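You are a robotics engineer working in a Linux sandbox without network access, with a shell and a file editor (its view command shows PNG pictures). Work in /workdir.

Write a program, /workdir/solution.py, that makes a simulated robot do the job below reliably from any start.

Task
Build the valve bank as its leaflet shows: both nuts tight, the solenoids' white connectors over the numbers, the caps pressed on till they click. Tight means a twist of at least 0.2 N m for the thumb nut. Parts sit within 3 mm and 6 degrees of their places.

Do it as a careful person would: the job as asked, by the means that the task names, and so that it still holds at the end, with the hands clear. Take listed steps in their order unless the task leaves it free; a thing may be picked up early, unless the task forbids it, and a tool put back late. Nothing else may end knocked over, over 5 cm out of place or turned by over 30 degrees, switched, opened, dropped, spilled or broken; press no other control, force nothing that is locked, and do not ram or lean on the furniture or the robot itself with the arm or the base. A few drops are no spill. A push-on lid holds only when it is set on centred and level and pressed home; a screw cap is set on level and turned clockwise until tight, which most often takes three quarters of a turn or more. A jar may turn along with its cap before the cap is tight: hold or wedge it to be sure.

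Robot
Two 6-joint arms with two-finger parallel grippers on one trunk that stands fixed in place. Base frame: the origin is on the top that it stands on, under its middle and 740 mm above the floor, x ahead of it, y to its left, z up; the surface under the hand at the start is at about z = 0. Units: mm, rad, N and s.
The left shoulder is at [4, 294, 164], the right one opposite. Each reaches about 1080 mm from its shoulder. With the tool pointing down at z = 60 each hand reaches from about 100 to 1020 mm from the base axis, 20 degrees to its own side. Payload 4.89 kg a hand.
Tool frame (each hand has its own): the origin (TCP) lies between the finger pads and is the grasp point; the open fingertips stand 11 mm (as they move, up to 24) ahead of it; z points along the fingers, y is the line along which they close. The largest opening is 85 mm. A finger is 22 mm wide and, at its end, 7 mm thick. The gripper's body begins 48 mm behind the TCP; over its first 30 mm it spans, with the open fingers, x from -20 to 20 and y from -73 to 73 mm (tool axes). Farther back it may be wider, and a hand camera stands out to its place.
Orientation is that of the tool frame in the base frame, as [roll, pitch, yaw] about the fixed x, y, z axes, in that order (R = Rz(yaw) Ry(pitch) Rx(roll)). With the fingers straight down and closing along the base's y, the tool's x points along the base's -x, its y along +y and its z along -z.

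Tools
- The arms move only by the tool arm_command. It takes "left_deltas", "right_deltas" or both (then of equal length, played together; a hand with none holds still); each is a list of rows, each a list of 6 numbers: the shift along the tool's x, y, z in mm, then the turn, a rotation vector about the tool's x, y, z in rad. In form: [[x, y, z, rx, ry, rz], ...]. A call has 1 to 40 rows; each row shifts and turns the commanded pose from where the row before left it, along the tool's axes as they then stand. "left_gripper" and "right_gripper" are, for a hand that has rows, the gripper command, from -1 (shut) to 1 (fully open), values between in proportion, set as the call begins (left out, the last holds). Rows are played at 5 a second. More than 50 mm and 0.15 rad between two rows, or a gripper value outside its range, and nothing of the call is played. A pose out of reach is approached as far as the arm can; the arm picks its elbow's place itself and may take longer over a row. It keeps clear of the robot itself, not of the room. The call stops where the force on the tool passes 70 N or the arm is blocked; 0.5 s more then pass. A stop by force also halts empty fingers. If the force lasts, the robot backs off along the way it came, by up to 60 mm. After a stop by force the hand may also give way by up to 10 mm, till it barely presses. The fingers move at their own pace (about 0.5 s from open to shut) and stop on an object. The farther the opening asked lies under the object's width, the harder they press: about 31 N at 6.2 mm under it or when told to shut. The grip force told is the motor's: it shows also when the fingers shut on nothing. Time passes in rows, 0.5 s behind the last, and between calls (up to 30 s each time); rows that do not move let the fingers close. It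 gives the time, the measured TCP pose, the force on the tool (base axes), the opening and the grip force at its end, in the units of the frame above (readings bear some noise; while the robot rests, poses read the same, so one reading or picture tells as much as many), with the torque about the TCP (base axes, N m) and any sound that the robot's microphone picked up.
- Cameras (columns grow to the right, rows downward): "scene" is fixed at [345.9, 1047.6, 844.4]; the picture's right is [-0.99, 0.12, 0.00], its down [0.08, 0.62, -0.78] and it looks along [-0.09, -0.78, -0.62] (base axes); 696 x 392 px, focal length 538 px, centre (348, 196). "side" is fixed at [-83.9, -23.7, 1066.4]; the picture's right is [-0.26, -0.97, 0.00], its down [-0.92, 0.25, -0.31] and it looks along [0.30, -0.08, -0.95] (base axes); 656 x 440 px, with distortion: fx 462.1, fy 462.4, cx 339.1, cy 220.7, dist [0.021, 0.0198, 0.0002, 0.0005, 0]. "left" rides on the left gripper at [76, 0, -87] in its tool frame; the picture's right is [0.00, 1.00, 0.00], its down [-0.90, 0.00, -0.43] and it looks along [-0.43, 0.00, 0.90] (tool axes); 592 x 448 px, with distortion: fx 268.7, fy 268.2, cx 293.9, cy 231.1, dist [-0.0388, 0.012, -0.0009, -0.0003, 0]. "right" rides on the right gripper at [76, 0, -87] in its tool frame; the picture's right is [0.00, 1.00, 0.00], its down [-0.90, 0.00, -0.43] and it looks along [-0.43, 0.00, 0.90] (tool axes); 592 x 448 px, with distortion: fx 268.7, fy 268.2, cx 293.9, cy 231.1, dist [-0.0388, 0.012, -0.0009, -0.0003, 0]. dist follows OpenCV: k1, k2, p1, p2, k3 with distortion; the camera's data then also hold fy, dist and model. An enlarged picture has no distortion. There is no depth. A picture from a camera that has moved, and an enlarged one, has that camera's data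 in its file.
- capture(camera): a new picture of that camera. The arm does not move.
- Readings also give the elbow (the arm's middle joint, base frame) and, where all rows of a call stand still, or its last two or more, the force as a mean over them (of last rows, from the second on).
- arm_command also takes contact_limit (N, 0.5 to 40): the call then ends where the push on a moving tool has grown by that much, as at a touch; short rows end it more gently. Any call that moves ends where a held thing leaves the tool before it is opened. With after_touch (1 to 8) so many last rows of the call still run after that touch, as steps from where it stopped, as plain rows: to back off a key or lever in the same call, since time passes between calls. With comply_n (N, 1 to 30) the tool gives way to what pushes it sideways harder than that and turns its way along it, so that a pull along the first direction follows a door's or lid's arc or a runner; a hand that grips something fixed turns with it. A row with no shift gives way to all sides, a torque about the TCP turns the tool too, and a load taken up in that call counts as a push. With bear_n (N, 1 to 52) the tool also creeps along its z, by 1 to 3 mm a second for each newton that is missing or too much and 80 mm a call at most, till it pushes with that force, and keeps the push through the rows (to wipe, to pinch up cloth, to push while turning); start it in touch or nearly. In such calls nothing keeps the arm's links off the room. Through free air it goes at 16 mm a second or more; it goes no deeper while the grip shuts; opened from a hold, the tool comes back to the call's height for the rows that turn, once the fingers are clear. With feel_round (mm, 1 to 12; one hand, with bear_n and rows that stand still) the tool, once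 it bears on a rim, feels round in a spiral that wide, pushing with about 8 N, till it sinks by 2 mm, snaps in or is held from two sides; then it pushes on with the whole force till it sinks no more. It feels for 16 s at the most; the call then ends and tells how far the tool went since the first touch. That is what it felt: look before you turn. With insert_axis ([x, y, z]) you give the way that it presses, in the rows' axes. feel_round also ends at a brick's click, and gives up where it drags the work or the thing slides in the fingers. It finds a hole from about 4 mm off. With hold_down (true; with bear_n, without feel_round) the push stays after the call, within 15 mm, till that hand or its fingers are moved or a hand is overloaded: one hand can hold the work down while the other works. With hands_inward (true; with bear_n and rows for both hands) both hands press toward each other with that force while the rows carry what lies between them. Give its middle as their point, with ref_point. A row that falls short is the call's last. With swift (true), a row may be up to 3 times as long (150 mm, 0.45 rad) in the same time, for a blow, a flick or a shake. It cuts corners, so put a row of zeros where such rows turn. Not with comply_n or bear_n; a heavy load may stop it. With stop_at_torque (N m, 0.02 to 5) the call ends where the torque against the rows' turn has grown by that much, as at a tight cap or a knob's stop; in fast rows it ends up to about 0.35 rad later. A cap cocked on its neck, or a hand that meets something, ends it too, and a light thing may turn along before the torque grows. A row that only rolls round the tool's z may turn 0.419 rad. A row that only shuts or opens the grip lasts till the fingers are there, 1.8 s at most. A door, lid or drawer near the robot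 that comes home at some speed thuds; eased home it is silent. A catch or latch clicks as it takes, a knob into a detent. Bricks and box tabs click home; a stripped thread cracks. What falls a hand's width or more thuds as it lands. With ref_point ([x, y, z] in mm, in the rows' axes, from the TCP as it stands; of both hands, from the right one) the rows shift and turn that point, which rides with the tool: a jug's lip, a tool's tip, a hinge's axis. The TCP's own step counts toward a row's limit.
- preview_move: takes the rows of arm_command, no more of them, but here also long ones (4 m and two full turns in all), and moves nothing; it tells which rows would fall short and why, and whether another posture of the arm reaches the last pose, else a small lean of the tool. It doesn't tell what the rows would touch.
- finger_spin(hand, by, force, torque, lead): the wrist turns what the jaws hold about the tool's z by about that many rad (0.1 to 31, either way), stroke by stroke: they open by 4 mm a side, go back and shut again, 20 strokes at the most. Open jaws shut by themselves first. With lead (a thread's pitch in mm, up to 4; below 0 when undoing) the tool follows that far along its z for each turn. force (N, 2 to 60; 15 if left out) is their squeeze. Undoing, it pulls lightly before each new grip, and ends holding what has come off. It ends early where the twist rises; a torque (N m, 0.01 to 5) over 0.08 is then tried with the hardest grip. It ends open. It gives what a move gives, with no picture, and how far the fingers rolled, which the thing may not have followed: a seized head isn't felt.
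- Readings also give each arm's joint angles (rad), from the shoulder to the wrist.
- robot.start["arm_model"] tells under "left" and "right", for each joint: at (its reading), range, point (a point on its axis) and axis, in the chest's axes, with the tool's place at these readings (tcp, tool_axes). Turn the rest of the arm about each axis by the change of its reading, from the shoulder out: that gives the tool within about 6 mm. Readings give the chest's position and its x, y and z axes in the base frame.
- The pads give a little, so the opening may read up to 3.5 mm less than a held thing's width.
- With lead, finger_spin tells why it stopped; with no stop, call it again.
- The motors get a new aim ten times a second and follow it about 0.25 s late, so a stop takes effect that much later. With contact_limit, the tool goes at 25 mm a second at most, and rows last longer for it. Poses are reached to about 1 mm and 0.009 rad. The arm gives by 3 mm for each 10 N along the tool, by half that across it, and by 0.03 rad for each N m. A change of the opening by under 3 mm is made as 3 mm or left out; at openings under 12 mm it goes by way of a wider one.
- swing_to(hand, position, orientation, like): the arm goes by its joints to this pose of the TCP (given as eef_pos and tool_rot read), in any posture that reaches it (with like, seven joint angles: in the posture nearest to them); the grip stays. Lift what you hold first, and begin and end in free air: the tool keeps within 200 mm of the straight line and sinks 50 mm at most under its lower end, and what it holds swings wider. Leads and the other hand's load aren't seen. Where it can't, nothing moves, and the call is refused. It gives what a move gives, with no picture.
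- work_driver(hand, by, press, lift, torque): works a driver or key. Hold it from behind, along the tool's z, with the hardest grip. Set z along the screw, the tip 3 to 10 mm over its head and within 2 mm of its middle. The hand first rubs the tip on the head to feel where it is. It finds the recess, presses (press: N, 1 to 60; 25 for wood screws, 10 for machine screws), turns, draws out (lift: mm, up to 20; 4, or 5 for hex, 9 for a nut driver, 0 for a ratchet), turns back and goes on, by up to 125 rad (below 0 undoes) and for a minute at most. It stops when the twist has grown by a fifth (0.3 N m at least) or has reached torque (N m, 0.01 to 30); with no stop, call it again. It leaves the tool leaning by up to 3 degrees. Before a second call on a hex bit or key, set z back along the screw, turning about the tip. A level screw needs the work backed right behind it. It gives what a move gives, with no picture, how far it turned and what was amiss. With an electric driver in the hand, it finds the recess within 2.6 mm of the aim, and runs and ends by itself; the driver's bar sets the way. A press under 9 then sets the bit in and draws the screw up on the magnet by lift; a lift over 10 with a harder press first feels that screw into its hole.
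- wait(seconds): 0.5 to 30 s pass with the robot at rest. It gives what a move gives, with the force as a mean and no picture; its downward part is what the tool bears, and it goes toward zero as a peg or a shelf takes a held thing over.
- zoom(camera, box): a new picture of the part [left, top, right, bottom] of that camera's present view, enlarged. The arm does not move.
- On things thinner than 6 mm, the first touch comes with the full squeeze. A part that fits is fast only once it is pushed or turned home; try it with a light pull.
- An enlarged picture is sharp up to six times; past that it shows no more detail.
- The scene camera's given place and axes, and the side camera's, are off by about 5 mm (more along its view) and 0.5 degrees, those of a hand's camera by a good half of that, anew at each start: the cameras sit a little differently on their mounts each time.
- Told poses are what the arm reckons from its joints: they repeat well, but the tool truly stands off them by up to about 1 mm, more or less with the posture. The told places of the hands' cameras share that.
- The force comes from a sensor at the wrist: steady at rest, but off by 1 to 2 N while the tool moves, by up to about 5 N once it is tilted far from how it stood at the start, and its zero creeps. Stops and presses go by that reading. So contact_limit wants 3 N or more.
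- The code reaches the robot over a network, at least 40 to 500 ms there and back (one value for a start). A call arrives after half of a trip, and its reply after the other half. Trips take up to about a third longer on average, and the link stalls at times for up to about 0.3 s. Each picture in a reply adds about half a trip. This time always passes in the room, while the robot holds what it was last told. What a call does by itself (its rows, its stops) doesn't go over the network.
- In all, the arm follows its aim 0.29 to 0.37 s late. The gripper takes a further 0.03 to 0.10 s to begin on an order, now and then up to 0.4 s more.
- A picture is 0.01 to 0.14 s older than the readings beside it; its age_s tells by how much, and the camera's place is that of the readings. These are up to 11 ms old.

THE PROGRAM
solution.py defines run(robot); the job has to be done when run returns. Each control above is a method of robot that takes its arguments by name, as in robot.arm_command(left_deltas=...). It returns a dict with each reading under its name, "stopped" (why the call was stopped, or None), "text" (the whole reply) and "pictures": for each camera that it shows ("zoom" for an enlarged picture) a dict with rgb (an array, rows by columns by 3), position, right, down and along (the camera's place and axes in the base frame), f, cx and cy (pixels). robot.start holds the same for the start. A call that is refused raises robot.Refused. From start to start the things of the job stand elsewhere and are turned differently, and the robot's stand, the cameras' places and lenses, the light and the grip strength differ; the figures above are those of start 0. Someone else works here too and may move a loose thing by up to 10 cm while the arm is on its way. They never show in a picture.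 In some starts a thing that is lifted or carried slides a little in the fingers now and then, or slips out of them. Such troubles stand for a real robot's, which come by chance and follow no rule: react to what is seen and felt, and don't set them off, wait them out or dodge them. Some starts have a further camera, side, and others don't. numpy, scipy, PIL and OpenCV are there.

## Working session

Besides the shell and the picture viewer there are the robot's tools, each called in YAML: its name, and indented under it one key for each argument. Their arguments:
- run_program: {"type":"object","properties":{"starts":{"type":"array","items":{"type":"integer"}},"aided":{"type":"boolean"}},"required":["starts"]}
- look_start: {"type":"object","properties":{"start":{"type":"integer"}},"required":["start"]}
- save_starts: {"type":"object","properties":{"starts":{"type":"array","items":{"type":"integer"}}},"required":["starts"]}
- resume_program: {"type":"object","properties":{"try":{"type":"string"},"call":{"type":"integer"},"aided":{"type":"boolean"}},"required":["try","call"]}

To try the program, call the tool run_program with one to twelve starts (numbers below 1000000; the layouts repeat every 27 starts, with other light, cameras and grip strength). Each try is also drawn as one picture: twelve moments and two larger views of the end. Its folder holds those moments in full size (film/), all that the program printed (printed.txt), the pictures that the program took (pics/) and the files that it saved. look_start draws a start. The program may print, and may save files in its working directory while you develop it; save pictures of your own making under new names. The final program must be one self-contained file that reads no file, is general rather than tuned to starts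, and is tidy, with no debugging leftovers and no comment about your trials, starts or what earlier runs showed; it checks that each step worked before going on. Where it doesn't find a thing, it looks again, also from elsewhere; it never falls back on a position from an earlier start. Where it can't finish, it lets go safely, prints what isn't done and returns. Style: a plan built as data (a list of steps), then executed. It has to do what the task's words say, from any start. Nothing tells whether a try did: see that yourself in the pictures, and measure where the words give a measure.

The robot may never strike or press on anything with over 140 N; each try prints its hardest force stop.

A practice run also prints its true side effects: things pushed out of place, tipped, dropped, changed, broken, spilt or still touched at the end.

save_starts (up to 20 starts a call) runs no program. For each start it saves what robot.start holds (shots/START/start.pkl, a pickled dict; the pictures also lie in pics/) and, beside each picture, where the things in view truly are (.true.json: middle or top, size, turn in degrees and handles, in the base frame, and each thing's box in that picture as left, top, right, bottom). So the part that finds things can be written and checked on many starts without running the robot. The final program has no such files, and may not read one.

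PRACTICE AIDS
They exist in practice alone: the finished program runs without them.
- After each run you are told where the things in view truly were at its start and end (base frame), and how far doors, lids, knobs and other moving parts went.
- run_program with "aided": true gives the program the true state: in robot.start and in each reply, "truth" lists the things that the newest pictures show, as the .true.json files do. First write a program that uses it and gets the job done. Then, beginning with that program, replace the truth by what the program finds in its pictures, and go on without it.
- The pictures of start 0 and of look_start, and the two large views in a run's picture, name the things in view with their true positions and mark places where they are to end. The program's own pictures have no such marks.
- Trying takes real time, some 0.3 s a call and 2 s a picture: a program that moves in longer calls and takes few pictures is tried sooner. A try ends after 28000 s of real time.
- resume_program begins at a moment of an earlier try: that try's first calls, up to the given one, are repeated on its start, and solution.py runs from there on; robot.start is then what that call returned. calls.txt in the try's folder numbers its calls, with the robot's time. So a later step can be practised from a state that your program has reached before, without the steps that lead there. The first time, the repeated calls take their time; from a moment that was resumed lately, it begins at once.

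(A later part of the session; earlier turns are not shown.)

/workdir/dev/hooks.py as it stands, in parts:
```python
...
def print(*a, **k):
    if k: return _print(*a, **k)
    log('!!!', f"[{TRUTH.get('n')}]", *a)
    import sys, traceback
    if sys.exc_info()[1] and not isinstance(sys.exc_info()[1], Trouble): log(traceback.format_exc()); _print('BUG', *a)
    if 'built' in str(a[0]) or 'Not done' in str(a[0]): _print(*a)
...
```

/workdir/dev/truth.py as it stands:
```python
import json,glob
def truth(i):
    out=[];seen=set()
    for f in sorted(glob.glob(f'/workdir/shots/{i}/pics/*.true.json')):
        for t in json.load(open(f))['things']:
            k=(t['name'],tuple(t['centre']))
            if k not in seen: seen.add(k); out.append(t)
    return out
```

```bash
cd /workdir; cat src/f_arm.py src/e_room.py; cat dev/hooks.py dev/mk.sh
```

```text
# ---------------------------------------------------------------- one arm

ROW_SHIFT, ROW_TURN, ROWS_A_SECOND, ROWS_A_CALL = 49.0, 0.148, 5, 40
GIVE = 0.3  # mm that the arm yields along the tool for each N
CAMERA_IN_TOOL = shift(76, 0, -87) @ turn(y=-0.4445) @ turn(z=PI / 2)


def rows_through(poses):
    return np.array([untwist(inverse(a) @ b) for a, b in zip(poses, poses[1:])])


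def hand_shape(opening):
    """Boxes round the gripper, in the tool's frame: what it hides from its camera."""
    tip, half = tip_ahead(opening), opening / 2
    solids = [box(46, 150, -110, -54, 'grey')]
    for side in (-1, 1):
        solids += [box(24, 11, tip - 40, tip + 1, 'grey', y=side * (half + 4.5)),
                   box(24, 18, tip - 46, tip - 16, 'grey', y=side * (half + 9)),
                   box(40, 60, -50, tip - 36, 'grey', y=side * (half + 28))]
    return Shape(solids, spacing=100)


class Arm:
    """One arm with its gripper and camera. `aim` follows the commanded pose."""

    def __init__(self, robot, name):
        self.robot, self.name, self.side = robot, name, SIDES[name]
        self.readings = robot.start
        self.aim = self.pose
        self.mount = np.eye(4)
        self.heard = []
        self.camera = self.look()

    def reading(self, key):
        return self.readings[f'{self.name}_{key}']

    @property
    def pose(self):
        pose = shift(*self.reading('eef_pos'))
        pose[:3, :3] = Rotation.from_euler('xyz', self.reading('tool_rot')).as_matrix()
        return pose

    @property
    def joints(self):
        return np.delete(self.reading('joint angles'), 2)

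    @property
    def opening(self):
        return self.reading('width')

    @property
    def push(self):
        """The force with which something below bears against the tool."""
        return self.reading('wrist_force')[2]

    @property
    def torque(self):
        """The torque with which something resists a clockwise turn of the upright tool."""
        return self.reading('ft_torque')[2]

    def play(self, rows, opening=None, **options):
        """Plays rows; returns why they were stopped, or None."""
        options[f'{self.name}_deltas'] = np.asarray(rows, float).tolist()
        if opening is not None:
            options[f'{self.name}_gripper'] = float(np.clip(2 * opening / FULL_OPENING - 1, -1, 1))
        self.readings = self.robot.arm_command(**options)
        self.heard.append(str(self.readings.get('heard')))
        for row in rows:
            self.aim = self.aim @ twist(row)
        off = untwist(inverse(self.aim) @ self.pose)
        if self.readings['stopped'] or norm(off[:3]) > 2.5 or norm(off[3:]) > 0.025:
            self.aim = self.pose
        return self.readings['stopped']

    def follow(self, rows, goal, opening=None, **options):
        """Plays rows that lead to a goal, and checks that the tool arrives.

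        Returns whether it touched something before that, as a `contact_limit` allows it to.
        """
        for first in range(0, len(rows), ROWS_A_CALL):
            stopped = self.play(rows[first:first + ROWS_A_CALL], opening, **options)
            if stopped and 'as much as was asked' in stopped:
                return True
            if stopped:
                raise Trouble(f'the {self.name} arm was stopped: {stopped}')
        off = untwist(inverse(goal) @ self.pose)
        if norm(off[:3]) > 7 or norm(off[3:]) > 0.05:
            raise Trouble(f'the {self.name} arm fell {norm(off[:3]):.0f} mm short')
        return False

    def rows_to(self, goal, speed):
        step = untwist(inverse(self.aim) @ goal)
        longest = min(speed / ROWS_A_SECOND, ROW_SHIFT)
        count = int(max(norm(step[:3]) / longest, norm(step[3:]) / ROW_TURN)) + 1
        return rows_through([self.aim @ twist(step * k / count) for k in range(count + 1)])

    def glide(self, goal, speed=200, opening=None):
        """Goes straight to a pose through free air."""
        self.follow(self.rows_to(goal, speed), goal, opening)

    def probe(self, goal, force, speed=25):
        """Goes straight toward a pose, gently; returns whether it met something."""
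        return self.follow(self.rows_to(goal, speed), goal, contact_limit=force)

    def settle(self, goal, within=0.35, turn_within=0.012, tries=4):
        """Takes out what is left between the measured pose and the goal, across and in turn."""
        for _ in range(tries):
            off = untwist(inverse(self.pose) @ goal)
            if norm(off[:2]) < within and abs(off[5]) < turn_within:
                return
            self.glide(self.aim @ twist(0.6 * off))

    def bear(self, force, **options):
        """Pushes along the fingers with a force and eases off; returns the pose that it got to."""
        stopped = self.play(np.zeros((5, 6)), bear_n=force, **options)
        pose, give = self.pose, GIVE * max(self.push, 0)
        if stopped and 'feel_round' not in options:
            raise Trouble(f'the {self.name} arm was stopped: {stopped}')
        if give > 1.5:
            self.play([[0, 0, 1 - give, 0, 0, 0]])
        self.aim = self.pose
        return pose @ shift(z=give / 10)

    def withdraw(self, distance, speed=100):
        """Draws back along the fingers, out of touch."""
        stopped = self.play(self.rows_to(self.aim @ shift(z=-distance), speed))
        self.aim = self.pose
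        if stopped:
            raise Trouble(f'the {self.name} arm was stopped: {stopped}')

    def grip(self, opening):
        self.play([np.zeros(6)], opening)

    def accepts(self, poses):
        """Whether the robot's own check lets the tool pass through these poses."""
        chosen = np.unique(np.linspace(0, len(poses) - 1, ROWS_A_CALL).round().astype(int))
        rows = rows_through([self.aim] + [poses[index] for index in chosen])
        try:
            reply = self.robot.preview_move(**{f'{self.name}_deltas': rows.tolist()})
        except self.robot.Refused:
            return True
        return 'fall short' not in reply['text']

    def poses_between(self, start, goal):
        """Tool poses a row apart, on the way on which all joints turn evenly."""
        for count in itertools.count(1):
            poses = forward(self.side, np.linspace(start, goal, count + 1))[0]
            rows = rows_through(poses)
            if norm(rows[:, :3]).max() < ROW_SHIFT - 5 and norm(rows[:, 3:]).max() < ROW_TURN - 0.015:
                return list(poses[1:])

    def travel(self, goal, room, opening=None):
        """Goes to a pose by a route that is clear in the room."""
        joints = solve_joints(self.side, goal)
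        if joints is None:
            raise NoRoute(f'a pose is out of the {self.name} arm\'s reach')
        for route in itertools.islice(room.routes(self.joints, joints), 4):
            legs = [self.poses_between(a, b) for a, b in zip(route, route[1:])]
            if self.accepts(sum(legs, [])):
                for poses in legs:
                    rows = np.vstack([self.rows_to(poses[0], np.inf), *rows_through(poses)])
                    self.follow(rows, poses[-1], opening)
                return
        raise NoRoute(f'the {self.name} arm finds no clear route')

    def own_screens(self, pose, opening):
        joints = solve_joints(self.side, pose)
        return [(hand_shape(opening), pose)] + ([] if joints is None else arm_screens(self.side, joints)[:5])

    def view_from(self, pose):
        """The camera as it would stand with the open hand at a pose."""
        view = copy.copy(self.camera)
        view.pose = pose @ CAMERA_IN_TOOL @ self.mount
        view.screens = self.own_screens(pose, FULL_OPENING)
        return view

    def look(self, points=None):
        """A picture of the hand's camera; enlarged round the points, if any are given."""
        if points is None:
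            picture = self.robot.capture(camera=self.name)['pictures'][self.name]
        else:
            pixels, size = self.view_from(self.pose).project(points), self.camera.size
            low, high = pixels.min(0), pixels.max(0)
            half = size / 2 * np.clip(((high - low) / size).max(), 1 / 6, 1)
            middle = np.clip((low + high) / 2, half, size - half)
            part = np.r_[middle - half, middle + half].round().astype(int).tolist()
            picture = self.robot.zoom(camera=self.name, box=part)['pictures']['zoom']
        view = View(picture, self.pose @ CAMERA_IN_TOOL, self.mount)
        view.screens = self.own_screens(self.pose, self.opening)
        return view


# ---------------------------------------------------------------- clearance and routes

MAST_POLE = (np.array([[0.0, 0.0, 106.0]]), np.array([[-165.0, 0.0, 850.0]]), 20)
MAST_FOOT = Shape([Rod(55, 0, 40, 'grey'), Rod(45, 40, 90, 'grey'), box(185, 50, 90, 106, 'grey', x=-17.5)])
PLINTHS = [(arm_foot(side) + [30 * UP], arm_foot(side) + [40 * UP], 76) for side in SIDES.values()]
PARKED = np.array([1.5, 0.0, 0.38, 0.38, PI / 2, 0.0])
# The distances (mm) that the robot's controller keeps between its own links.
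OWN_MARGINS, OTHER_POST_MARGIN, OTHER_ARM_MARGIN, PLINTH_MARGIN = (42, 30, 43), 21, 40, 34
POLE_MARGINS = {'upper arm': 40, 'forearm': 30, 'wrist': 13, 'hand': 10, 'fingers': 10, 'load': 0}
ELBOW_BULGE = 24.0
JOINT_MARGINS = np.array([0.02, 0.02, 0.18, 0.02, 0.02, 0.02])


def capsule_gap(points, capsule):
    start, end, radius = capsule
    start, span = start[:, None], (end - start)[:, None]
    share = np.clip(((points - start) * span).sum(-1) / (span * span).sum(-1), 0, 1)
    return norm(points - start - share[..., None] * span) - radius


def capsule_balls(capsules):
    centres, radii = [], []
    for start, end, radius in capsules:
        share = np.linspace(0, 1, int(norm(end[0] - start[0]) / 30) + 2)
        centres.append(start[:, None] + share[None, :, None] * (end - start)[:, None])
        radii.append(np.full(len(share), radius))
    return np.hstack(centres), np.concatenate(radii)


def riding_balls(poses, balls):
    return balls[:, :3] @ poses[:, :3, :3].transpose(0, 2, 1) + poses[:, None, :3, 3], balls[:, 3]


def arm_capsules(side, joints):
    """An arm at rest as capsules, the last one round its whole hand."""
    poses, links = forward(side, joints)
    tool, along = poses[:, :3, 3], poses[:, :3, 2]
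    return links + [(tool - 100 * along, tool - 60 * along, 100)]


def rod_between(start, end, radius):
    """A capsule as a shape with its pose."""
    length = norm(end - start)
    cuts = np.linspace(-0.6 * radius, length + 0.6 * radius, int(length / 80) + 2)
    pose = shift(*start)
    pose[:3, :3] = Rotation.align_vectors([end - start], [UP])[0].as_matrix()
    return Shape([Rod(radius, a, b, 'grey') for a, b in zip(cuts, cuts[1:])]), pose


def arm_screens(side, joints):
    """What of an arm may stand between a camera and the bench."""
    return [rod_between(start[0], end[0], radius + 10) for start, end, radius in forward(side, joints)[1]]


def shape_gap(centres, shape, pose):
    """The distance of points from a shape; infinite for those that are far from it."""
    gap = np.full(centres.shape[:-1], np.inf)
    near = norm(centres - apply(pose, shape.middle)) < shape.radius + 120
    if near.any():
        gap[near] = shape.gap(apply(inverse(pose), centres[near]))
    return gap


@dataclass
class Room:
    """What one arm has to keep clear of, with its fingers at `opening` and holding `load`."""
    side: int
    other: np.ndarray
    things: list
    bounds: np.ndarray
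    opening: float
    load: np.ndarray = None
    floor: float = 0.0
    finger_margin: float = 1.5
    body_margin: float = 7.0
    slack: float = 0.0

    def gaps(self, joints):
        """The room (mm) left beyond each margin: a row for each pair that might meet."""
        joints = np.asarray(joints)
        poses, links = forward(self.side, joints)
        groups = {'upper arm': capsule_balls(links[1:3]), 'forearm': capsule_balls(links[3:5]),
                  'wrist': capsule_balls(links[5:]), 'hand': riding_balls(poses, HAND_BALLS),
                  'fingers': riding_balls(poses, finger_balls(self.opening))}
        if self.load is not None:
            groups['load'] = riding_balls(poses, np.c_[self.load, np.zeros(len(self.load))])
        post, *others = arm_capsules(-self.side, self.other)
        gaps = list(50 * np.minimum(joints - JOINT_LOW - JOINT_MARGINS, JOINT_HIGH - joints - 0.02).T)
        for name, (centres, radii) in groups.items():
            guards = [(post, OTHER_POST_MARGIN), (MAST_POLE, POLE_MARGINS[name])]
            guards += [(capsule, OTHER_ARM_MARGIN) for capsule in others]
            if 'arm' not in name:
                guards += [*zip(links, OWN_MARGINS), *((plinth, PLINTH_MARGIN) for plinth in PLINTHS)]
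            fine = name in ('fingers', 'load')
            margin = self.finger_margin if fine else self.body_margin + ELBOW_BULGE * (name == 'forearm')
            each = [capsule_gap(centres, capsule) - (self.body_margin if name == 'load' else kept)
                    for capsule, kept in guards]
            each += [shape_gap(centres, *thing) - margin
                     for thing in self.things + [(MAST_FOOT, np.eye(4))]]
            for axis in (0, 1):
                each += [centres[..., axis] - self.bounds[0, axis] - margin,
                         self.bounds[1, axis] - centres[..., axis] - margin]
            each.append(centres[..., 2] - (self.floor if fine else margin))
            gaps.append((np.array(each) - radii).min(-1))
        return np.vstack(gaps)

    def crowding(self, poses):
        """For each tool pose how near it comes to things; infinite if too near or out of reach."""
        solved = [solve_joints(self.side, pose) for pose in poses]
        reached = np.array([joints is not None for joints in solved], bool)
        costs = np.full(len(solved), np.inf)
        if reached.any():
            gaps = self.gaps([joints for joints in solved if joints is not None])
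            costs[reached] = np.where(gaps < -self.slack, np.inf, np.exp(-np.abs(gaps) / 8)).sum(0)
        return costs

    def routes(self, start, goal):
        """Yields clear routes, each a list of joint angles, the plainest first.

        A gap that is too small at an end of the route may stay as small on the way.
        """
        least = np.minimum(self.gaps([start, goal]).min(1, keepdims=True) - 2, 0)

        def is_clear(a, b):
            path = np.linspace(a, b, int(np.abs(b - a).max() / 0.03) + 2)
            return all((self.gaps(part) >= least).all() for part in (path[::6], path))

        def raised(joints, height):
            return solve_joints(self.side, shift(z=height) @ forward(self.side, joints)[0][0])

        def detours():
            yield []
            for height in (30, 80, 160, 280):
                yield [raised((start + goal) / 2, height)]
                yield [raised(start, height), raised(goal, height)]
            chance = np.random.default_rng(0)
            for attempt in range(400):
                vias = np.linspace(start, goal, 3 + attempt % 2)[1:-1]
                stray = chance.normal(size=vias.shape) * [0.4, 0.4, 0.5, 0, 0, 0.6]
                stray[:, 3] = stray[:, 1] + stray[:, 2]
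                yield list(np.clip(vias + stray * min(0.4 + attempt / 60, 1.5), JOINT_LOW, JOINT_HIGH))

        for vias in detours():
            route = [start, *vias, goal]
            if all(via is not None for via in vias) and all(map(is_clear, route, route[1:])):
                yield route

# ======== DEV HOOKS (never in the final program)
import pickle, time
np.set_printoptions(suppress=True, precision=2, linewidth=200)
LOG = open('log.txt', 'a', buffering=1)
TRUTH, COUNT, T0 = {}, itertools.count(), time.time()
def log(*a): print(f'{time.time()-T0:5.0f}', *a, file=LOG)
class Spy:
    def __init__(s, robot):
        s.r, s.start, s.Refused, s.n, s.pics = robot, robot.start, robot.Refused, 0, 0
    def __getattr__(s, name):
        def call(**k):
            out = getattr(s.r, name)(**k); s.n += 1; TRUTH['n'] = s.n
            if 'truth' in out and name in ('capture', 'zoom'):
                t = out['truth']; TRUTH['last'] = t['things'] if isinstance(t, dict) else t
            if out.get('stopped') or out.get('heard'): log(f'  [{s.n}]', (out.get('stopped') or '').replace('the force on the tool changed by as much as was asked', 'TOUCH').split('; the commanded')[0][:150], out.get('heard') or '')
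            for key in out:
                if 'leant' in key: log(f'  [{s.n}] !!! LEANT', key, out[key])
            return out
        return call
def dump_view(v):
    return dict(png=cv2.imencode('.png', v.rgb)[1], told=v.told, pose=v.pose, focal=v.focal, centre=v.centre, lens=v.lens,
                screens=[([(type(x).__name__, tuple(x)) for x in sh.solids], p) for sh, p in v.screens])
_identify = identify
def identify(chart, cell, options):
    part = _identify(chart, cell, options); k = next(COUNT)
    pickle.dump(dict(view=dump_view(chart.view), white=chart.white, top=TRUTH['bench'].top, tool=TRUTH['bench'].arm.pose, cell=cell, options=[(x.name, l) for x, l in options], truth=TRUTH.get('last')), open(f'id{k:03d}.pkl', 'wb'))
    log('id', k, options[0][0].colour, chart.point(cell, 12)[:2].round(), '->', part and (part.kind.name, part.middle.round(1), round(float(np.degrees(np.arccos(part.pose[2, 2].clip(-1, 1))))), round(float(np.degrees(heading(part.pose)))), round(float(part.merit), 2)))
    return part
_init = Bench.__init__
def init(self, *a): TRUTH['bench'] = self; _init(self, *a)
_cal = Bench.calibrate
def cal(self, *a):
    r = _cal(self, *a); log('cal', self.arm.name, self.manifold[:2, 3], untwist(self.arm.mount) * [1, 1, 1, 1e3, 1e3, 1e3]); return r
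Bench.calibrate = cal
Bench.__init__ = init

def true_near(point, word):
    T = [t for t in TRUTH.get('last') or [] if word.split()[-1] in t['name'] and (word.split()[-1] != 'solenoid' or t['name'] == word)]
    if not T: return None
    t = min(T, key=lambda t: norm(np.array(t['centre']) - point))
    return f"true {(np.array(t['centre']) - point).round(1)} {t['yaw']} {t['tilt']}"
def state(a):
    return f"tcp {a.pose[:3,3]} F {a.reading('wrist_force')} Tz {a.reading('ft_torque')[2]} w {a.opening} g {a.reading('grip_force')} q5 {a.joints[5]:.2f}"
def keep(tag, view, **more):
    k = next(COUNT); b = TRUTH['bench']
    pickle.dump(dict(view=dump_view(view), tool=b.arm.pose, opening=b.arm.opening, truth=TRUTH.get('last'), held=b.hold and b.hold.held, **more), open(f'{tag}{k:03d}.pkl', 'wb'))
    return f'{tag}{k:03d}'
def slide(view, hold):
    arm = hold.arm; pads = shift(z=tip_ahead(hold.grip.width) - 6)
    f = fit_edges([view], hold.kind.shape, lambda v, w: inverse(w.pose) @ arm.pose @ pads @ twist([v[0], 0, v[1], 0, v[2], 0]) @ inverse(pads) @ hold.held, (3, 3, .15), (2, 1.5, 1, .7, .7))
    return f"slide {f.values[:2].round(1)} {np.degrees(f.values[2]):.1f} s {f.support:.2f}"
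def debug(tag, *a):
    b = TRUTH['bench']; arm = b.arm; n = f"[{TRUTH['n']}]"
    if time.time() - T0 > TRUTH.get('cap', 4200): raise SystemExit('dev time cap')
    if tag == 'near':
        move, place, fit, view = a; k = move.part.kind; dz = fit.values[2]
        log(n, keep(tag, view, kind=k.name, place=place), arm.name, k.name, 'w', move.grip.width, 'lean %.2f' % lean_of(place @ move.grip.pose), 'relay' if move.goal is not None else '', place[:3, 3].round(1), 'fit', fit.values[[0, 1]].round(1), 's %.2f dz %.1f' % (fit.support, dz), true_near(apply(place, k.shape.middle), k.name))
    elif tag == 'gripped':
        hold, fit, view = a; k = hold.kind
        log(n, keep(tag, view, kind=k.name, place=hold.part.pose, marks=hold.marks), 'w', arm.opening, 'g', arm.reading('grip_force'), 'fit', fit.values[[0, 1]].round(1), 's %.2f' % fit.support, 'off', untwist(hold.held @ hold.move.grip.pose)[:3].round(1), slide(view, hold), true_near(hold.part.middle, k.name))
    elif tag == 'gauge':
        k = b.hold.kind
        log(n, keep(tag, a[0], kind=k.name), 'w', arm.opening, 'still %.2f of %d med %.2f' % (a[1].mean(), len(a[1]), np.median(np.abs(a[2]))), slide(a[0], b.hold), true_near(b.hold.part.middle, k.name))
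    elif tag == 'manifold':
        log(n, keep(tag, a[2], place=a[0]), a[0][:3, 3], a[1].values[[0, 1, 5]], 's %.2f' % a[1].support, a[1].count)
    elif tag == 'left':
        log(n, '   left %.1f' % a[0], state(arm))
    elif tag == 'confirm':
        part, pose, fit, view = a
        log(n, keep(tag, view, kind=part.kind.name, place=part.pose), fit.values[:3], 'yaw %.1f s %.2f' % (np.degrees(wrap(heading(pose) - heading(part.pose))), fit.support), fit.count, true_near(part.middle, part.kind.name))
    elif tag == 'done':
        log(n, '=== DONE', a[0].title, 't', arm.readings['t'])
    else:
        log(n, '  ', tag, *[str(x)[:40] for x in a], state(arm))
_print = print
def print(*a, **k):
    if k: return _print(*a, **k)
    log('!!!', f"[{TRUTH.get('n')}]", *a)
    import sys, traceback
    if sys.exc_info()[1] and not isinstance(sys.exc_info()[1], Trouble): log(traceback.format_exc()); _print('BUG', *a)
    if 'built' in str(a[0]) or 'Not done' in str(a[0]): _print(*a)
_run = run
def run(robot):
    try: _run(Spy(robot))
    except SystemExit: _print('dev time cap')
#!/bin/bash
cd /workdir && cat src/*.py dev/hooks.py "$@" > solution.py && python3 -m py_compile solution.py && echo built
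```

```bash
cd /workdir; cat src/d_kin.py | head -95; cat dev/ids.py; cat tmp/p2.py; cat dev/v.py; cat tmp/g1.py; ls runs | tail -30
```

```text
# ---------------------------------------------------------------- the robot's build

SIDES = {'left': 1, 'right': -1}
SHOULDER_HEIGHT, SHOULDER_OFFSET, ELBOW_OFFSET, WRIST_OFFSET = 164.0, 138.0, 131.0, 127.0
UPPER_ARM, FOREARM, WRIST_LINK, HAND_LENGTH = 425.0, 392.0, 100.0, 242.0
JOINT_LOW = np.array([-2.9, -1.6, 0.15, -1.1, 0.3, -3.0])
JOINT_HIGH = np.array([2.9, 1.9, 2.82, 4.7, 2.84, 3.0])
FULL_OPENING = 85.0


def arm_foot(side):
    return np.array([60.0, 420.0 * side, 0.0])


def tip_ahead(opening):
    """How far the fingertips stand ahead of the TCP: they swing on links."""
    link = 57.15
    return 24.3 - link + np.sqrt(link ** 2 - (opening / 2 - 6) ** 2)


def forward(side, joints):
    """For rows of joint angles: the tool's poses, and the links as (start, end, radius)."""
    q = np.atleast_2d(joints).T[..., None]
    out = np.hstack([np.cos(q[0]), -side * np.sin(q[0]), 0 * q[0]])
    inner = side * np.cross(out, UP)
    foot = arm_foot(side) + 0 * out
    shoulder = foot + SHOULDER_HEIGHT * UP + SHOULDER_OFFSET * inner
    upper = np.sin(q[1]) * out + np.cos(q[1]) * UP
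    elbow = shoulder + UPPER_ARM * upper - ELBOW_OFFSET * inner
    wrist = elbow + FOREARM * (np.sin(q[1] + q[2]) * out + np.cos(q[1] + q[2]) * UP)
    pitch = q[1] + q[2] - q[3]
    link = np.cos(pitch) * out - np.sin(pitch) * UP
    knee = wrist + WRIST_OFFSET * inner
    centre = knee + WRIST_LINK * link
    z = np.cos(q[4]) * inner - np.sin(q[4]) * (np.sin(pitch) * out + np.cos(pitch) * UP)
    x = side * np.sin(q[5]) * np.cross(z, link) - np.cos(q[5]) * link
    poses = np.tile(np.eye(4), (len(out), 1, 1))
    poses[:, :3] = np.stack([x, np.cross(z, x), z, centre + HAND_LENGTH * z], -1)
    links = [(foot, foot + 183 * UP, 60), (shoulder - 100 * inner, shoulder + 20 * inner, 60),
             (shoulder, shoulder + 400 * upper, 50), (elbow + 20 * inner, elbow + 140 * inner, 55),
             (elbow, wrist, 38), (wrist - 20 * inner, knee, 40),
             (knee - 10 * link, centre + 10 * link, 40), (centre - 20 * z, centre + 105 * z, 40)]
    return poses, links


def solve_joints(side, pose):
    """The joint angles for a tool pose, elbow up; None where there are none."""
    z = pose[:3, 2]
    centre = pose[:3, 3] - HAND_LENGTH * z - arm_foot(side)
    offset = SHOULDER_OFFSET - ELBOW_OFFSET + WRIST_OFFSET
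    distance = norm(centre[:2])
    if distance < offset + 20:
        return None
    bearing = np.arctan2(centre[1], centre[0]) + side * np.arcsin(offset / distance)
    out = np.array([np.cos(bearing), np.sin(bearing), 0.0])
    inner = side * np.array([out[1], -out[0], 0.0])
    pitch = np.arctan2(-z @ out, -z[2])
    reach = centre @ out - WRIST_LINK * np.cos(pitch)
    rise = centre[2] - SHOULDER_HEIGHT + WRIST_LINK * np.sin(pitch)
    cosine = (reach ** 2 + rise ** 2 - UPPER_ARM ** 2 - FOREARM ** 2) / (2 * UPPER_ARM * FOREARM)
    if abs(cosine) > 1:
        return None
    elbow = np.arccos(cosine)
    lift = np.arctan2(reach, rise) - np.arctan2(FOREARM * np.sin(elbow), UPPER_ARM + FOREARM * cosine)
    link = np.cos(pitch) * out - np.sin(pitch) * UP
    roll = np.arctan2(side * pose[:3, 0] @ np.cross(z, link), -pose[:3, 0] @ link)
    joints = np.array([wrap(-side * bearing), lift, elbow, lift + elbow - pitch,
                       np.arccos(np.clip(inner @ z, -1, 1)), roll])
    return joints if ((JOINT_LOW < joints) & (joints < JOINT_HIGH)).all() else None


def finger_balls(opening):
    """Balls (x, y, z, radius) that cover the fingers and their links, in the tool's frame."""
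    tip, half = tip_ahead(opening), opening / 2
    knuckle = np.array([0, half + 19, tip - 51, 13])
    crank = np.array([0, 51 + opening / 10, -62 - opening / 4, 13])
    one = [[x, half + 4, tip - 4, 4.5] for x in (-7, 0, 7)]
    one += [[x, half + 6, tip - back, 6.5] for x in (-5, 5) for back in (12, 22, 32)]
    one += [[x, half + 6, tip - 45, 10] for x in (-5, 5)]
    one += [knuckle + share * (crank - knuckle) for share in (0, 1 / 3, 2 / 3, 1)]
    return np.vstack([one, np.array(one) * [1, -1, 1, 1]])


HAND_BALLS = np.array(
    [[0, y, z, 21] for y in (-17, 17) for z in (-68, -88)]
    + [[*point, 14] for point in ring(25, -112, 0, 0, 8)[0]]
    + [[-44, y, z, 14] for y in (-6, 6) for z in (-93, -109)]
    + [[81, 0, -98, 20], [55, 0, -114, 9]], float)
exec(open('/workdir/dev/sv.py').read())
import pickle,re
KN={k.name:k for k in KINDS}
TN={'valve cartridge':'cartridge','solenoid cap':'cap','cartridge rack':'rack'}
def undump(d):
    v=View.__new__(View); v.rgb=cv2.imdecode(d['png'],1)
    for k in('told','pose','focal','centre','lens'): setattr(v,k,d[k])
    v.size=np.array(v.rgb.shape[1::-1]); v.smooth=cv2.GaussianBlur(v.rgb.astype(np.float32),(0,0),.8)
    v.screens=[(Shape([{'Box':Box,'Rod':Rod}[n](*x) for n,x in sol]),p) for sol,p in d['screens']]
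    return v
def case(f):
    d=pickle.load(open(f,'rb')); v=undump(d['view']); c=Chart(v,d['top'],d['white'])
    colour=KN[d['options'][0][0]].colour; cs=kindred(colour); p=c.point(d['cell'],12)
    opts=[(k,l) for k in KINDS if k.colour in cs for l in sorted({l for n,l in d['options']})]
    v.screens=[(sh,P) for sh,P in v.screens if not(sh.solids[0].colour in cs and sh.radius<130 and sh.solids[0].colour!='any' and len(sh.solids)<5 and norm(apply(P,sh.middle)[:2]-p[:2])<40)]; c=Chart(v,d['top'],d['white'])
    bl=c.blobs(cs,5,80); cell=min(bl,key=lambda x:norm(x-d['cell'])) if bl else d['cell']
    T=[(TN.get(t['name'],t['name']),np.array(t['centre']),t['yaw'],t['tilt']) for t in d['truth'] or []]
    T=[t for t in T if t[0] in KN and KN[t[0]].colour in cs]
    t=min(T,key=lambda t:norm(t[1][:2]-p[:2])) if T else None
    if t and norm(t[1][:2]-p[:2])>(45 if colour not in('blue','tan') else 120): t=None
    return c,cell,opts,t
def judge(part,t):
    if part is None or t is None: return part is None and t is None,0,0,0
    n,ctr,yaw,tilt=t; d=norm(ctr[:2]-part.middle[:2]); ti=np.degrees(np.arccos(part.pose[2,2].clip(-1,1)))
    dy=np.degrees(wrap(heading(part.pose)-np.radians(yaw))) if 'sol' in n and tilt<10 else 0
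    if 'sol' in n: tilt=min(tilt,180-tilt); ti=min(ti,180-ti)
    return n==part.kind.name and d<6 and abs(ti-tilt)<14 and abs(dy)<10 and abs(ctr[2]-part.middle[2])<3.5,d,ti,dy
import sys; A=sys.argv; sys.argv=A[:1]
exec(open('/workdir/tmp/p1.py').read())
K=int(A[1]); fs=sorted(sum((glob.glob('runs/'+g) for g in A[2:]),[]))
def rep(part,t):
    ti=np.degrees(np.arccos(part.pose[2,2].clip(-1,1)))
    return '%s m %.2f tilt %.0f d %s'%(part.kind.name.replace(' ','_'),part.merit,ti,' '.join('%.1f'%x for x in (t[1]-part.middle)))
for f in (fs if K<0 else fs[K::2]):
    c,cell,opts,t=case2(f)
    if t is None or opts[0][0].colour=='tan': continue
    t0=time.time(); identify(c,cell,opts); dt=time.time()-t0
    if not DBG: print(f[5:],'nothing'); continue
    n=[k for k in range(len(DBG)) if (len(DBG)-k)==8*min(k,3)][0]
    a=max(DBG[:n],key=itemgetter(0)); b=max(DBG[n:],key=itemgetter(0))
    print(f[5:],'gain %.2f'%(b[0]-a[0]),'eye %.0f'%c.eye[2],'true',t[0].replace(' ','_'),t[3],'| A',rep(a[1],t),'| B',rep(b[1],t),'%.1fs'%dt,flush=True)
# usage: v.py cols run/pkl ...  -> raw pictures to tmp/b.png
import sys,pickle,cv2,numpy as np
n=int(sys.argv[1]); ims=[cv2.imdecode(pickle.load(open('/workdir/runs/'+f+'.pkl','rb'))['view']['png'],1) for f in sys.argv[2:]]
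ims=[cv2.resize(i,(480,363),interpolation=cv2.INTER_AREA) for i in ims]
while len(ims)%n: ims.append(ims[0]*0)
cv2.imwrite('/workdir/tmp/b.png',np.vstack([np.hstack(ims[i:i+n]) for i in range(0,len(ims),n)])[...,::-1])
exec(open('/workdir/dev/ids.py').read())
ims=[]
for f in sys.argv[1:]:
    d=pickle.load(open('/workdir/runs/'+f+'.pkl','rb')); v=undump(d['view']); k=KN[d['kind']]
    P=d['tool']@d['held'] if d['held'] is not None else d['place']
    ims.append(draw(v,[(k.shape,P)],1))
n=3
while len(ims)%n: ims.append(ims[0]*0)
cv2.imwrite('/workdir/tmp/b.png',np.vstack([np.hstack(ims[i:i+n]) for i in range(0,len(ims),n)])[...,::-1])
021_start8
022_start0
022_start3
022_start5
022_start8
023_start1
023_start11
023_start2
023_start3
023_start4
023_start6
023_start7
023_start9
024_start6
025_start11
025_start3
026_start7
027_start1
028_start1
029_start1
030_start10
030_start11
030_start12
030_start13
030_start14
030_start15
030_start16
030_start17
030_start3
030_start6
```

```bash
cd /workdir; grep -n "solenoid" runs/030_start10/log.txt | cut -c1-220
```

```text
13:  135 id 10 red [ 368. -127.] -> ('red solenoid', array([ 361.7, -119.7,   16. ]), 0, -131, 1.36)
14:  138 id 11 black [119. -76.] -> ('black solenoid', array([118.9, -69. ,  16. ]), 0, -170, 1.44)
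15:  141 id 12 green [ 246. -430.] -> ('green solenoid', array([ 242.5, -428.5,   16. ]), 0, -53, 1.24)
141: 1160 id 70 red [ 370. -128.] -> ('red solenoid', array([ 361.2, -120.3,   16. ]), 0, -130, 1.34)
142: 1166 [446] near071 left red solenoid w 30 lean 0.00  [ 365.7 -124.4    0. ] fit [-0.1 -0.2] s 0.72 dz -0.0 true [-0.1 -0.5  0. ] -130.0 0
150: 1229 [463] === DONE red solenoid onto station 1 t 851.2
151: 1239 id 76 black [121. -81.] -> ('black solenoid', array([118.9, -68.8,  16. ]), 0, -170, 1.3)
152: 1247 [470] near077 left black solenoid w 30 lean 0.00  [120.  -75.6   0. ] fit [ 0.1 -0.9] s 0.83 dz -0.0 true [ 0.  -0.3  0. ] -170.0 0
155: 1262 !!! [476] black solenoid onto station 2: the left arm was stopped: stopped in row 5 (left hand): the held thing left the tool; the commanded pose is now the measured one
156: 1276 id 79 black [120. -84.] -> ('black solenoid', array([120.2, -77.1,  16. ]), 0, -167, 1.45)
157: 1287 id 80 black [118. -84.] -> ('black solenoid', array([119.8, -76.3,  16. ]), 0, -167, 1.28)
158: 1295 [489] near081 left black solenoid w 46 lean 0.00  [120.7 -82.4   0. ] fit [-0.4 -0.3] s 0.66 dz -0.0 true [ 0.6 -0.4  0. ] -167.0 0
166: 1354 [507] === DONE black solenoid onto station 2 t 926.0
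167: 1366 id 86 green [ 249. -429.] -> ('green solenoid', array([ 241. , -430.1,   16. ]), 0, -54, 1.23)
168: 1374 [514] near087 left green solenoid w 46 lean 0.00  [ 246.4 -426.9    0. ] fit [ 0.6 -0.2] s 0.69 dz -0.0 true [-0.6  0.4  0. ] -54.0 0
171: 1390 !!! [521] green solenoid onto station 3: the left arm was stopped: stopped in row 6 (left hand): the held thing left the tool; the commanded pose is now the measured one
172: 1402 id 89 green [ 211. -329.] -> ('green solenoid', array([ 209.2, -330. ,   16. ]), 0, -34, 1.18)
173: 1412 id 90 green [ 208. -320.] -> ('green solenoid', array([ 209.6, -329. ,   16. ]), 0, -34, 1.05)
174: 1418 [533] near091 left green solenoid w 46 lean 0.00  [ 212.4 -324.2    0. ] fit [-0.6 -0.1] s 0.68 dz -0.0 true [ 0.  -0.9  0. ] 146.0 180
182: 1469 [555] === DONE green solenoid onto station 3 t 1014.9
```

```bash
cd /workdir; python3 dev/v.py 3 030_start10/id086 030_start10/near087 030_start10/id070 030_start10/id090 030_start10/near091 030_start10/id076; cat dev/env.py; cat dev/sv.py | head -30; cat tmp/p1.py
```

```text
import sys,glob,json,os
sys.path.insert(0,'/workdir/dev')
from cam import load,rect
from mont import mont
from truth import truth
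for f in sorted(glob.glob('/workdir/src/*.py')):
    exec(compile(open(f).read(),f,'exec'))
def draw(view,items,k=2,img=None):
    im=cv2.resize(view.rgb,None,fx=k,fy=k,interpolation=cv2.INTER_CUBIC) if img is None else img
    for shape,pose in items:
        _,px,n=outline(view,shape,inverse(view.pose)@pose)
        for p in px: cv2.circle(im,tuple(np.round(((p+.5)*k-.5)*8).astype(int)),6,(255,0,255),-1,cv2.LINE_AA,3)
    return im
exec(open('/workdir/dev/world.py').read())
import time
OLDPARK=np.array([1.75,-.1,.4,.3,PI/2,0])
SS=(2,3,5,8,10,14,15,19,21,23,24)
def views(s,cal=True):
    V=[View(load(f),np.load(f'/workdir/tmp/mount{s}.npy') if cal else None) for f in sorted(glob.glob(f'/workdir/runs/019_start{s}/pics/*_left.png'))[1:]]
    for v in V:
        T=v.told@inverse(CAMERA_IN_TOOL); T[:3,:3]=Rotation.from_matrix(T[:3,:3]).as_matrix()
        v.screens+=[(hand_shape(85),T),(MAST_FOOT,np.eye(4)),rod_between(MAST_POLE[0][0],MAST_POLE[1][0],25)]+arm_screens(1,solve_joints(1,T))+arm_screens(-1,OLDPARK)
    return V
def fixed_screens(s):
    M=np.load(f'/workdir/tmp/M{s}.npy'); Lt=[t for t in truth(s) if 'leaflet' in t['name']][0]
    L=shift(*Lt['centre'][:2],0)@turn(z=np.radians(Lt['yaw']))@shift(y=-97.5)@LEAFLET_SLOPE
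    fx=M[0,3]+215
    return [(MANIFOLD,M),(FITTINGS,M),(LEAFLET_STAND,L),(Shape([box(260,2400,0,135,'any')]),shift(fx+130))],np.array([[-45,M[1,3]-591],[fx,700]])
C0={'brass':(200,120,0),'yellow':(255,255,0),'red':(255,0,0),'green':(0,180,0),'black':(0,0,0),'blue':(0,0,255),'tan':(255,0,255)}
def show(c):
    im=np.clip(c.light*150+40,0,255).astype(np.uint8)[...,None].repeat(3,2)
    im[c.blind]=im[c.blind]*[.6,.9,.9]
    for k,m in c.masks.items(): im[m]=C0[k]
    return im
NAMES={'cartridge':'cartridge','nut':'thumb nut','cap':'cap','bar':'clamp bar','red':'red solenoid','black':'black solenoid','green':'green solenoid'}
def true_parts(s):
    out=[]
    for t in truth(s)+(truth(s+27) if s+27<40 else []):
        n={'valve cartridge':'cartridge','solenoid cap':'cap','cartridge rack':'rack'}.get(t['name'],t['name'])
        if n in [k.name for k in KINDS] and not any(o[0]==n and norm(o[1]-t['centre'])<3 for o in out): out.append((n,np.array(t['centre']),t['yaw'],t['tilt']))
    return out
exec(open('/workdir/dev/ids.py').read())
import time
def case2(f):
    d=pickle.load(open(f,'rb')); v=undump(d['view']); c=Chart(v,d['top'],d['white'])
    opts=[(KN[n],l) for n,l in d['options']]; cs=kindred(opts[0][0].colour); p=c.point(d['cell'],12)
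    T=[(TN.get(t['name'],t['name']),np.array(t['centre']),t['yaw'],t['tilt']) for t in d['truth'] or []]
    T=[t for t in T if t[0] in KN and KN[t[0]].colour in cs]
    t=min(T,key=lambda t:norm(t[1][:2]-p[:2])) if T else None
    if t and norm(t[1][:2]-p[:2])>(45 if cs[0] not in('blue','tan') else 120): t=None
    return c,d['cell'],opts,t
if __name__=='__main__' and len(sys.argv)>2:
    K=int(sys.argv[1]); fs=sorted(sum((glob.glob('runs/'+g) for g in sys.argv[2:]),[]))
    for f in (fs if K<0 else fs[K::2]):
        c,cell,opts,t=case2(f); t0=time.time(); part=identify(c,cell,opts); dt=time.time()-t0
        if part is None: print(f[5:],'None',t and t[0],'%.1fs'%dt); continue
        _,fit=part.refit(c.view,1)
        ti=np.degrees(np.arccos(part.pose[2,2].clip(-1,1)))
        print(f[5:],part.kind.name.replace(' ','_'),'merit %.2f sup %.2f tilt %.0f'%(part.merit,fit.support,ti),'| true',*( [t[0].replace(' ','_'),t[3],*(t[1]-part.middle).round(1)] if t else ['None']),'%.1fs'%dt,flush=True)
```

View /workdir/tmp/b.png

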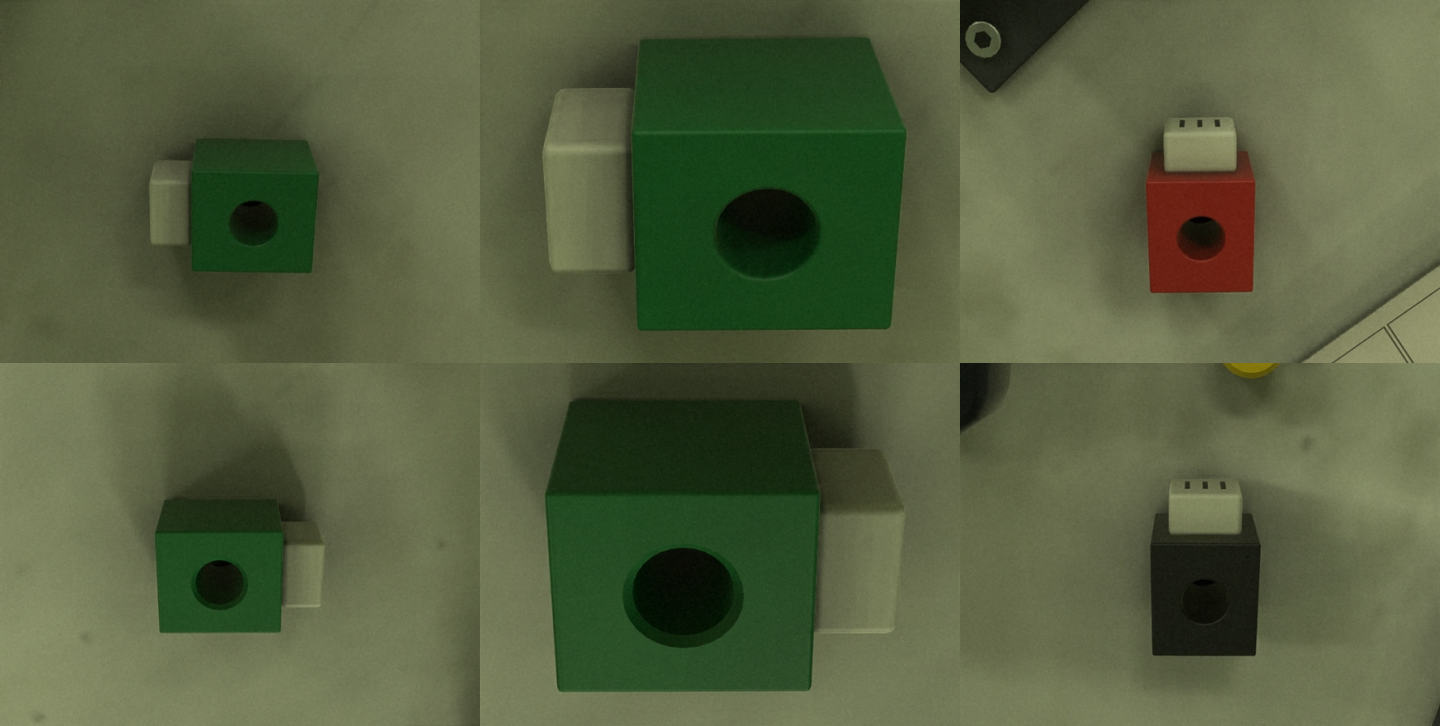

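```bash
cd /workdir; tail -32 runs/030_start14/log.txt | cut -c1-200; cat tmp/f5.py; cat dev/fake.py; cat dev/ed.py
```

```text
  196 id 19 brass [345. 144.] -> ('cartridge', array([344.8, 143. ,  37.8]), 0, 0, 1.56)
  200 [92] near020 right cartridge w 12 lean 0.00  [344.7 142.9  -0. ] fit [-0.1 -0.1] s 0.81 dz -0.0 true [-0.7  0.1  1.2] -88.0 0
  206 [97] gripped021 w 12.1 g 30.8 fit [ 0.3 -0.3] s 0.84 off [-0.3 -0.4  0.3] slide [ 0.  -0.1] -0.2 s 0.87 true [-0.9  0.2  1.2] -88.0 0
  215 [102] gauge022 w 12.1 still 0.90 of 81 med 0.04 slide [-0.  0.] -0.1 s 0.82 true [-1.   0.2  1.5] -58.0 0
  217 [103] manifold023 [204.35  -3.76   0.  ] [-0.13 -0.56 -0.  ] s 0.77 183
  219 [105]    left 33.1 tcp [204.1  -3.8 109.7] F [0.1, 0.2, -0.5] Tz 0.01 w 12.1 g 31.2 q5 -0.37
  221   [106] stopped in row 8 (right hand): TOUCH 
  225 [108]    left -0.4 tcp [204.1  -3.4  76.6] F [-0.3, -1.0, 4.0] Tz 0.04 w 12.1 g 30.9 q5 -0.37
  228 [111] confirm024 [ 0.41  0.54 -0.73] yaw 0.0 s 0.88 181 true [-0.4  0.8  1.1] -58.0 0
  228 [111] === DONE cartridge into bore 2 t 153.0
  235 id 25 brass [ 93. 283.] -> ('cartridge', array([ 92.2, 281.7,  37.8]), 0, 0, 1.69)
  239 [118] near026 right cartridge w 12 lean 0.00  [ 91.9 281.7  -0. ] fit [-0.3 -0. ] s 0.85 dz -0.0 true [-0.9  0.3  1.2] -36.0 0
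  248 [125] gripped027 w 12.1 g 30.5 fit [0.4 0. ] s 0.84 off [-0.4 -0.4  0.6] slide [ 0.1 -0.2] -0.4 s 0.85 true [-0.8  0.4  1.1] -36.0 0
  266 [130] gauge028 w 12.1 still 0.95 of 81 med 0.03 slide [ 0.1 -0.1] -0.4 s 0.86 true [-0.2  0.2  0.6] -20.0 0
  268 [131] manifold029 [204.66  -3.08   0.  ] [0.31 0.68 0.  ] s 0.93 182
  276 [136]    left 32.6 tcp [204.8 -55.6 109.5] F [-0.2, 0.1, -0.7] Tz 0.01 w 12.1 g 30.6 q5 -0.72
  278   [137] stopped in row 8 (right hand): TOUCH 
  282 [139]    left -0.4 tcp [204.4 -55.   76.8] F [-1.2, -0.5, 4.3] Tz 0.03 w 12.1 g 30.6 q5 -0.72
  286 [142] confirm030 [ 0.02  0.67 -1.17] yaw 0.0 s 0.85 181 true [-0.7  0.1  1.2] -21.0 0
  286 [142] === DONE cartridge into bore 3 t 196.7
  292 id 31 blue [169. 266.] -> ('clamp bar', array([170.2, 260.3,  18. ]), 0, 100, 1.38)
  297 [149] near032 right clamp bar w 36 lean 0.00  [170.2 259.7  14. ] fit [-0.  -0.6] s 0.92 dz 0.0 true [-1.2  0.3 -0. ] -80.0 0
  304 [153] gripped033 w 35.9 g 31.0 fit [0.4 0. ] s 0.87 off [-0.2 -0.4  0.2] slide [ 0.4 -0.5] -0.3 s 0.92 true [-0.6  0.3 -0. ] -80.0 0
  314 [158] gauge034 w 35.9 still 0.16 of 64 med 0.86 slide [-0.9 -1.8] 3.1 s 0.18 true [-0.7  0.4 -0.8] -91.0 17
  314 !!! [158] clamp bar over the stems: the clamp bar has slid in the fingers
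  334   [165] stopped in row 6 (right hand): TOUCH 
  345 !!! [167] clamp bar over the stems: neither hand can get at a clamp bar
  353 !!! [167] clamp bar over the stems: neither hand can get at a clamp bar
  363 !!! [167] clamp bar over the stems: neither hand can get at a clamp bar
  372 !!! [167] clamp bar over the stems: neither hand can get at a clamp bar
  381 !!! [167] clamp bar over the stems: neither hand can get at a clamp bar
  414 !!! [170] Not done: clamp bar over the stems, thumb nut onto stud 1, thumb nut 1 tight, thumb nut onto stud 2, thumb nut 2 tight, red solenoid onto station 1, black solenoid onto station 2, gree
exec(open('/workdir/dev/fake.py').read())
import time
for i in map(int,sys.argv[1:]):
    b=fake(i); out=dry(b); print(i,' '.join(o if o[0]!='[' else o for o in out),flush=True)
exec(open('/workdir/dev/sv.py').read())
class FA:
    def __init__(s,name): s.name=name; s.side=SIDES[name]; s.joints=PARKED; s.pose=hand_pose((200,0,200)); s.opening=40
KN={k.name:k for k in KINDS}
def fake(i):
    b=Bench.__new__(Bench); b.arm,b.idle=FA('right'),FA('left'); b.hold=None
    T=truth(i); Lt=[t for t in T if 'leaflet' in t['name']][0]; L=Lt['centre']
    fx=469 if L[0]>500 else 419; cy=round((L[1]+3)/50)*50-3
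    b.manifold=shift(fx-215,cy,0)@turn(z=-PI/2)
    b.leaflet=shift(*L[:2],0)@turn(z=np.radians(Lt['yaw']))@shift(y=-97.5)@LEAFLET_SLOPE
    b.furniture=[(LEAFLET_STAND,b.leaflet),(Shape([box(260,2400,0,135,'any',x=130)]),shift(fx))]
    b.top=np.array([[-45,cy-591],[fx,700.]]); b.bounds=np.array([[-330,cy-591],[fx+260,700.]]); b.floor=100
    b.loose=[]; b.fitted=[]; b.open_seats=[]; b.failures=[]
    for n,c,yaw,tilt in true_parts(i):
        if n in('bar rest','rack'): continue
        k=KN[n]; att=turn(y=1.765) if tilt>50 else UPRIGHT
        P=shift(*c[:2],0)@turn(z=np.radians(yaw))@k.resting(att)
        if k is BAR: P=shift(z=14)@P
        if k is CARTRIDGE and c[2]>42: P=shift(z=6)@P
        b.note(Part(k,P))
    b.note(Part(RACK,shift(fx-142,cy+300)@turn(z=PI/2)))
    return b
SEATS=[(CARTRIDGE,shift(x,0,22)) for x in STATIONS]+[(BAR,shift(z=49.7))]+[(NUT,shift(x,0,57.7)) for x in STUDS]+[(k,shift(x,0,57.7)) for k,x in zip(SOLENOIDS,STATIONS)]+[(CAP,shift(x,0,91)) for x in STATIONS]
def dry(b,seats=SEATS):
    out=[]
    for kind,seat in seats:
        seat=b.manifold@seat
        for tries in range(6):
            t=time.time()
            try: m=choose_move(b,kind,seat)
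            except Trouble as e: out.append(f'FAIL {kind.name}'); break
            if m.arm is not b.arm: b.arm,b.idle=b.idle,b.arm; out.append('|')
            b.loose.remove(m.part)
            if m.goal is None:
                b.fitted.append(Part(kind,seat)); out.append(f'{kind.name[:3]}{m.cost:.0f}'+('' if m.grip.cost<1 else '*')); break
            P=m.goal
            out.append(f'[{m.part.kind.name[:3]} {m.cost:.0f} w{m.grip.width} lean {lean_of(m.place@m.grip.pose):.2f}>{lean_of(P@m.grip.pose):.2f} up {P[2,2]:.1f} {P[:2,3].round()} {time.time()-t:.0f}s]')
            P=m.part.kind.plain(P)
            b.note(Part(m.part.kind,P))
    return out
def sub(p,a,b):
    import glob
    p=glob.glob(f'/workdir/src/{p}_*.py')[0] if len(p)==1 else '/workdir/'+p
    s=open(p).read(); assert s.count(a)==1,(p,s.count(a),a); open(p,'w').write(s.replace(a,b))
```

```bash
cd /workdir; for r in runs/030_start* runs/023_start*; do echo $r $(grep -B12 "DONE clamp bar" $r/log.txt | grep -E "near|confirm" | sed 's/.*true//' | tr '\n' ' '); done; python3 - <<'E'
import sys; sys.path.insert(0,'dev')
from truth import truth
print([ (t['yaw'], round(t['centre'][0]),round(t['centre'][1])) for i in range(27) for t in truth(i) if t['name']=='clamp bar'])
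E
```

```text
runs/030_start10 [0.3 0.8 0. ] -89.0 180 [0.4 1.7 0.3] -90.0 180
runs/030_start11 [-0.1 1.3 1.1] -95.0 0 [-0.5 0.7 -0. ] -89.0 0 [-0.4 0.1 0.3] -90.0 0
runs/030_start12 [-0.1 0.3 1.2] -5.0 0 [0.3 0.4 0. ] -89.0 0 [0.5 1.2 0.3] -90.0 0
runs/030_start13 [-1.2 0.4 0. ] -119.0 0 [-0.8 1.6 0.3] -90.0 0
runs/030_start14
runs/030_start15 [ 0.5 1. -3.3] -117.0 4 [ 0.5 0.9 -3.1] -117.0 4 [-0.1 0.5 0.3] -90.0 0
runs/030_start16 [ 0.5 -0.2 -0. ] -90.0 0 [0.4 1.6 0.3] -90.0 0
runs/030_start17 [-0.1 0. 1.2] 142.0 0 [ 0.1 -0.9 -0. ] -82.0 0 [-0.5 -0.6 0.3] -90.0 0
runs/030_start3 [ 0.2 0.7 -0. ] -74.0 0 [ 0.6 -0.3 0.3] 90.0 0
runs/030_start6 [-0.5 0.7 1.2] -8.0 0 [-0.1 -0.7 -0. ] -89.0 0 [-0.5 -0.3 0.3] -90.0 0
runs/023_start1 [-0.3 -0. -0. ] -90.0 0 [-0.6 -0.1 0.3] -90.0 0
runs/023_start11 [-0.7 1.3 -0. ] -89.0 0 [0.1 1.7 0.3] -90.0 0
runs/023_start2 [ 0.2 -1.4 1.1] 101.0 0 [ 0.6 0.2 -0. ] -82.0 0 [ 0.4 -0.7 0.3] -90.0 0
runs/023_start3
runs/023_start4 [0.6 0.9 1.2] -139.0 0 [ 0.6 0.6 -0. ] -84.0 0 [0.6 0.8 0.3] -90.0 0
runs/023_start6 [ 0.7 -0.7 1.2] -5.0 0 [ 1.4 -1. -0. ] -89.0 0 [ 0.4 -0.7 0.3] -90.0 0
runs/023_start7 [0.2 0.1 1.1] 138.0 0 [ 0.9 0.2 -0. ] -91.0 0 [ 0.2 -0.2 0.3] -90.0 0
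runs/023_start9 [-0.6 0.2 1.1] 37.0 0 [-0.2 0.1 -0. ] -118.0 0 [ 0.2 -0.4 0.3] -90.0 0
[(-91.0, 200, 259), (-55.0, 120, 229), (-82.0, 223, 337), (-73.0, 174, 204), (-84.0, 245, 311), (-96.0, 163, 234), (-89.0, 216, 200), (-91.0, 212, 332), (-89.0, 228, 310), (-118.0, 180, 184), (-96.0, 241, 271), (-89.0, 249, 341), (-89.0, 202, 336), (-119.0, 189, 221), (-80.0, 169, 260), (-89.0, 227, 325), (-90.0, 236, 196), (-82.0, 247, 228), (-100.0, 180, 313), (-89.0, 256, 277), (-92.0, 233, 301), (-118.0, 192, 231), (-90.0, 240, 219), (-126.0, 105, 182), (-87.0, 183, 171), (-96.0, 229, 268), (-87.0, 250, 326)]
```

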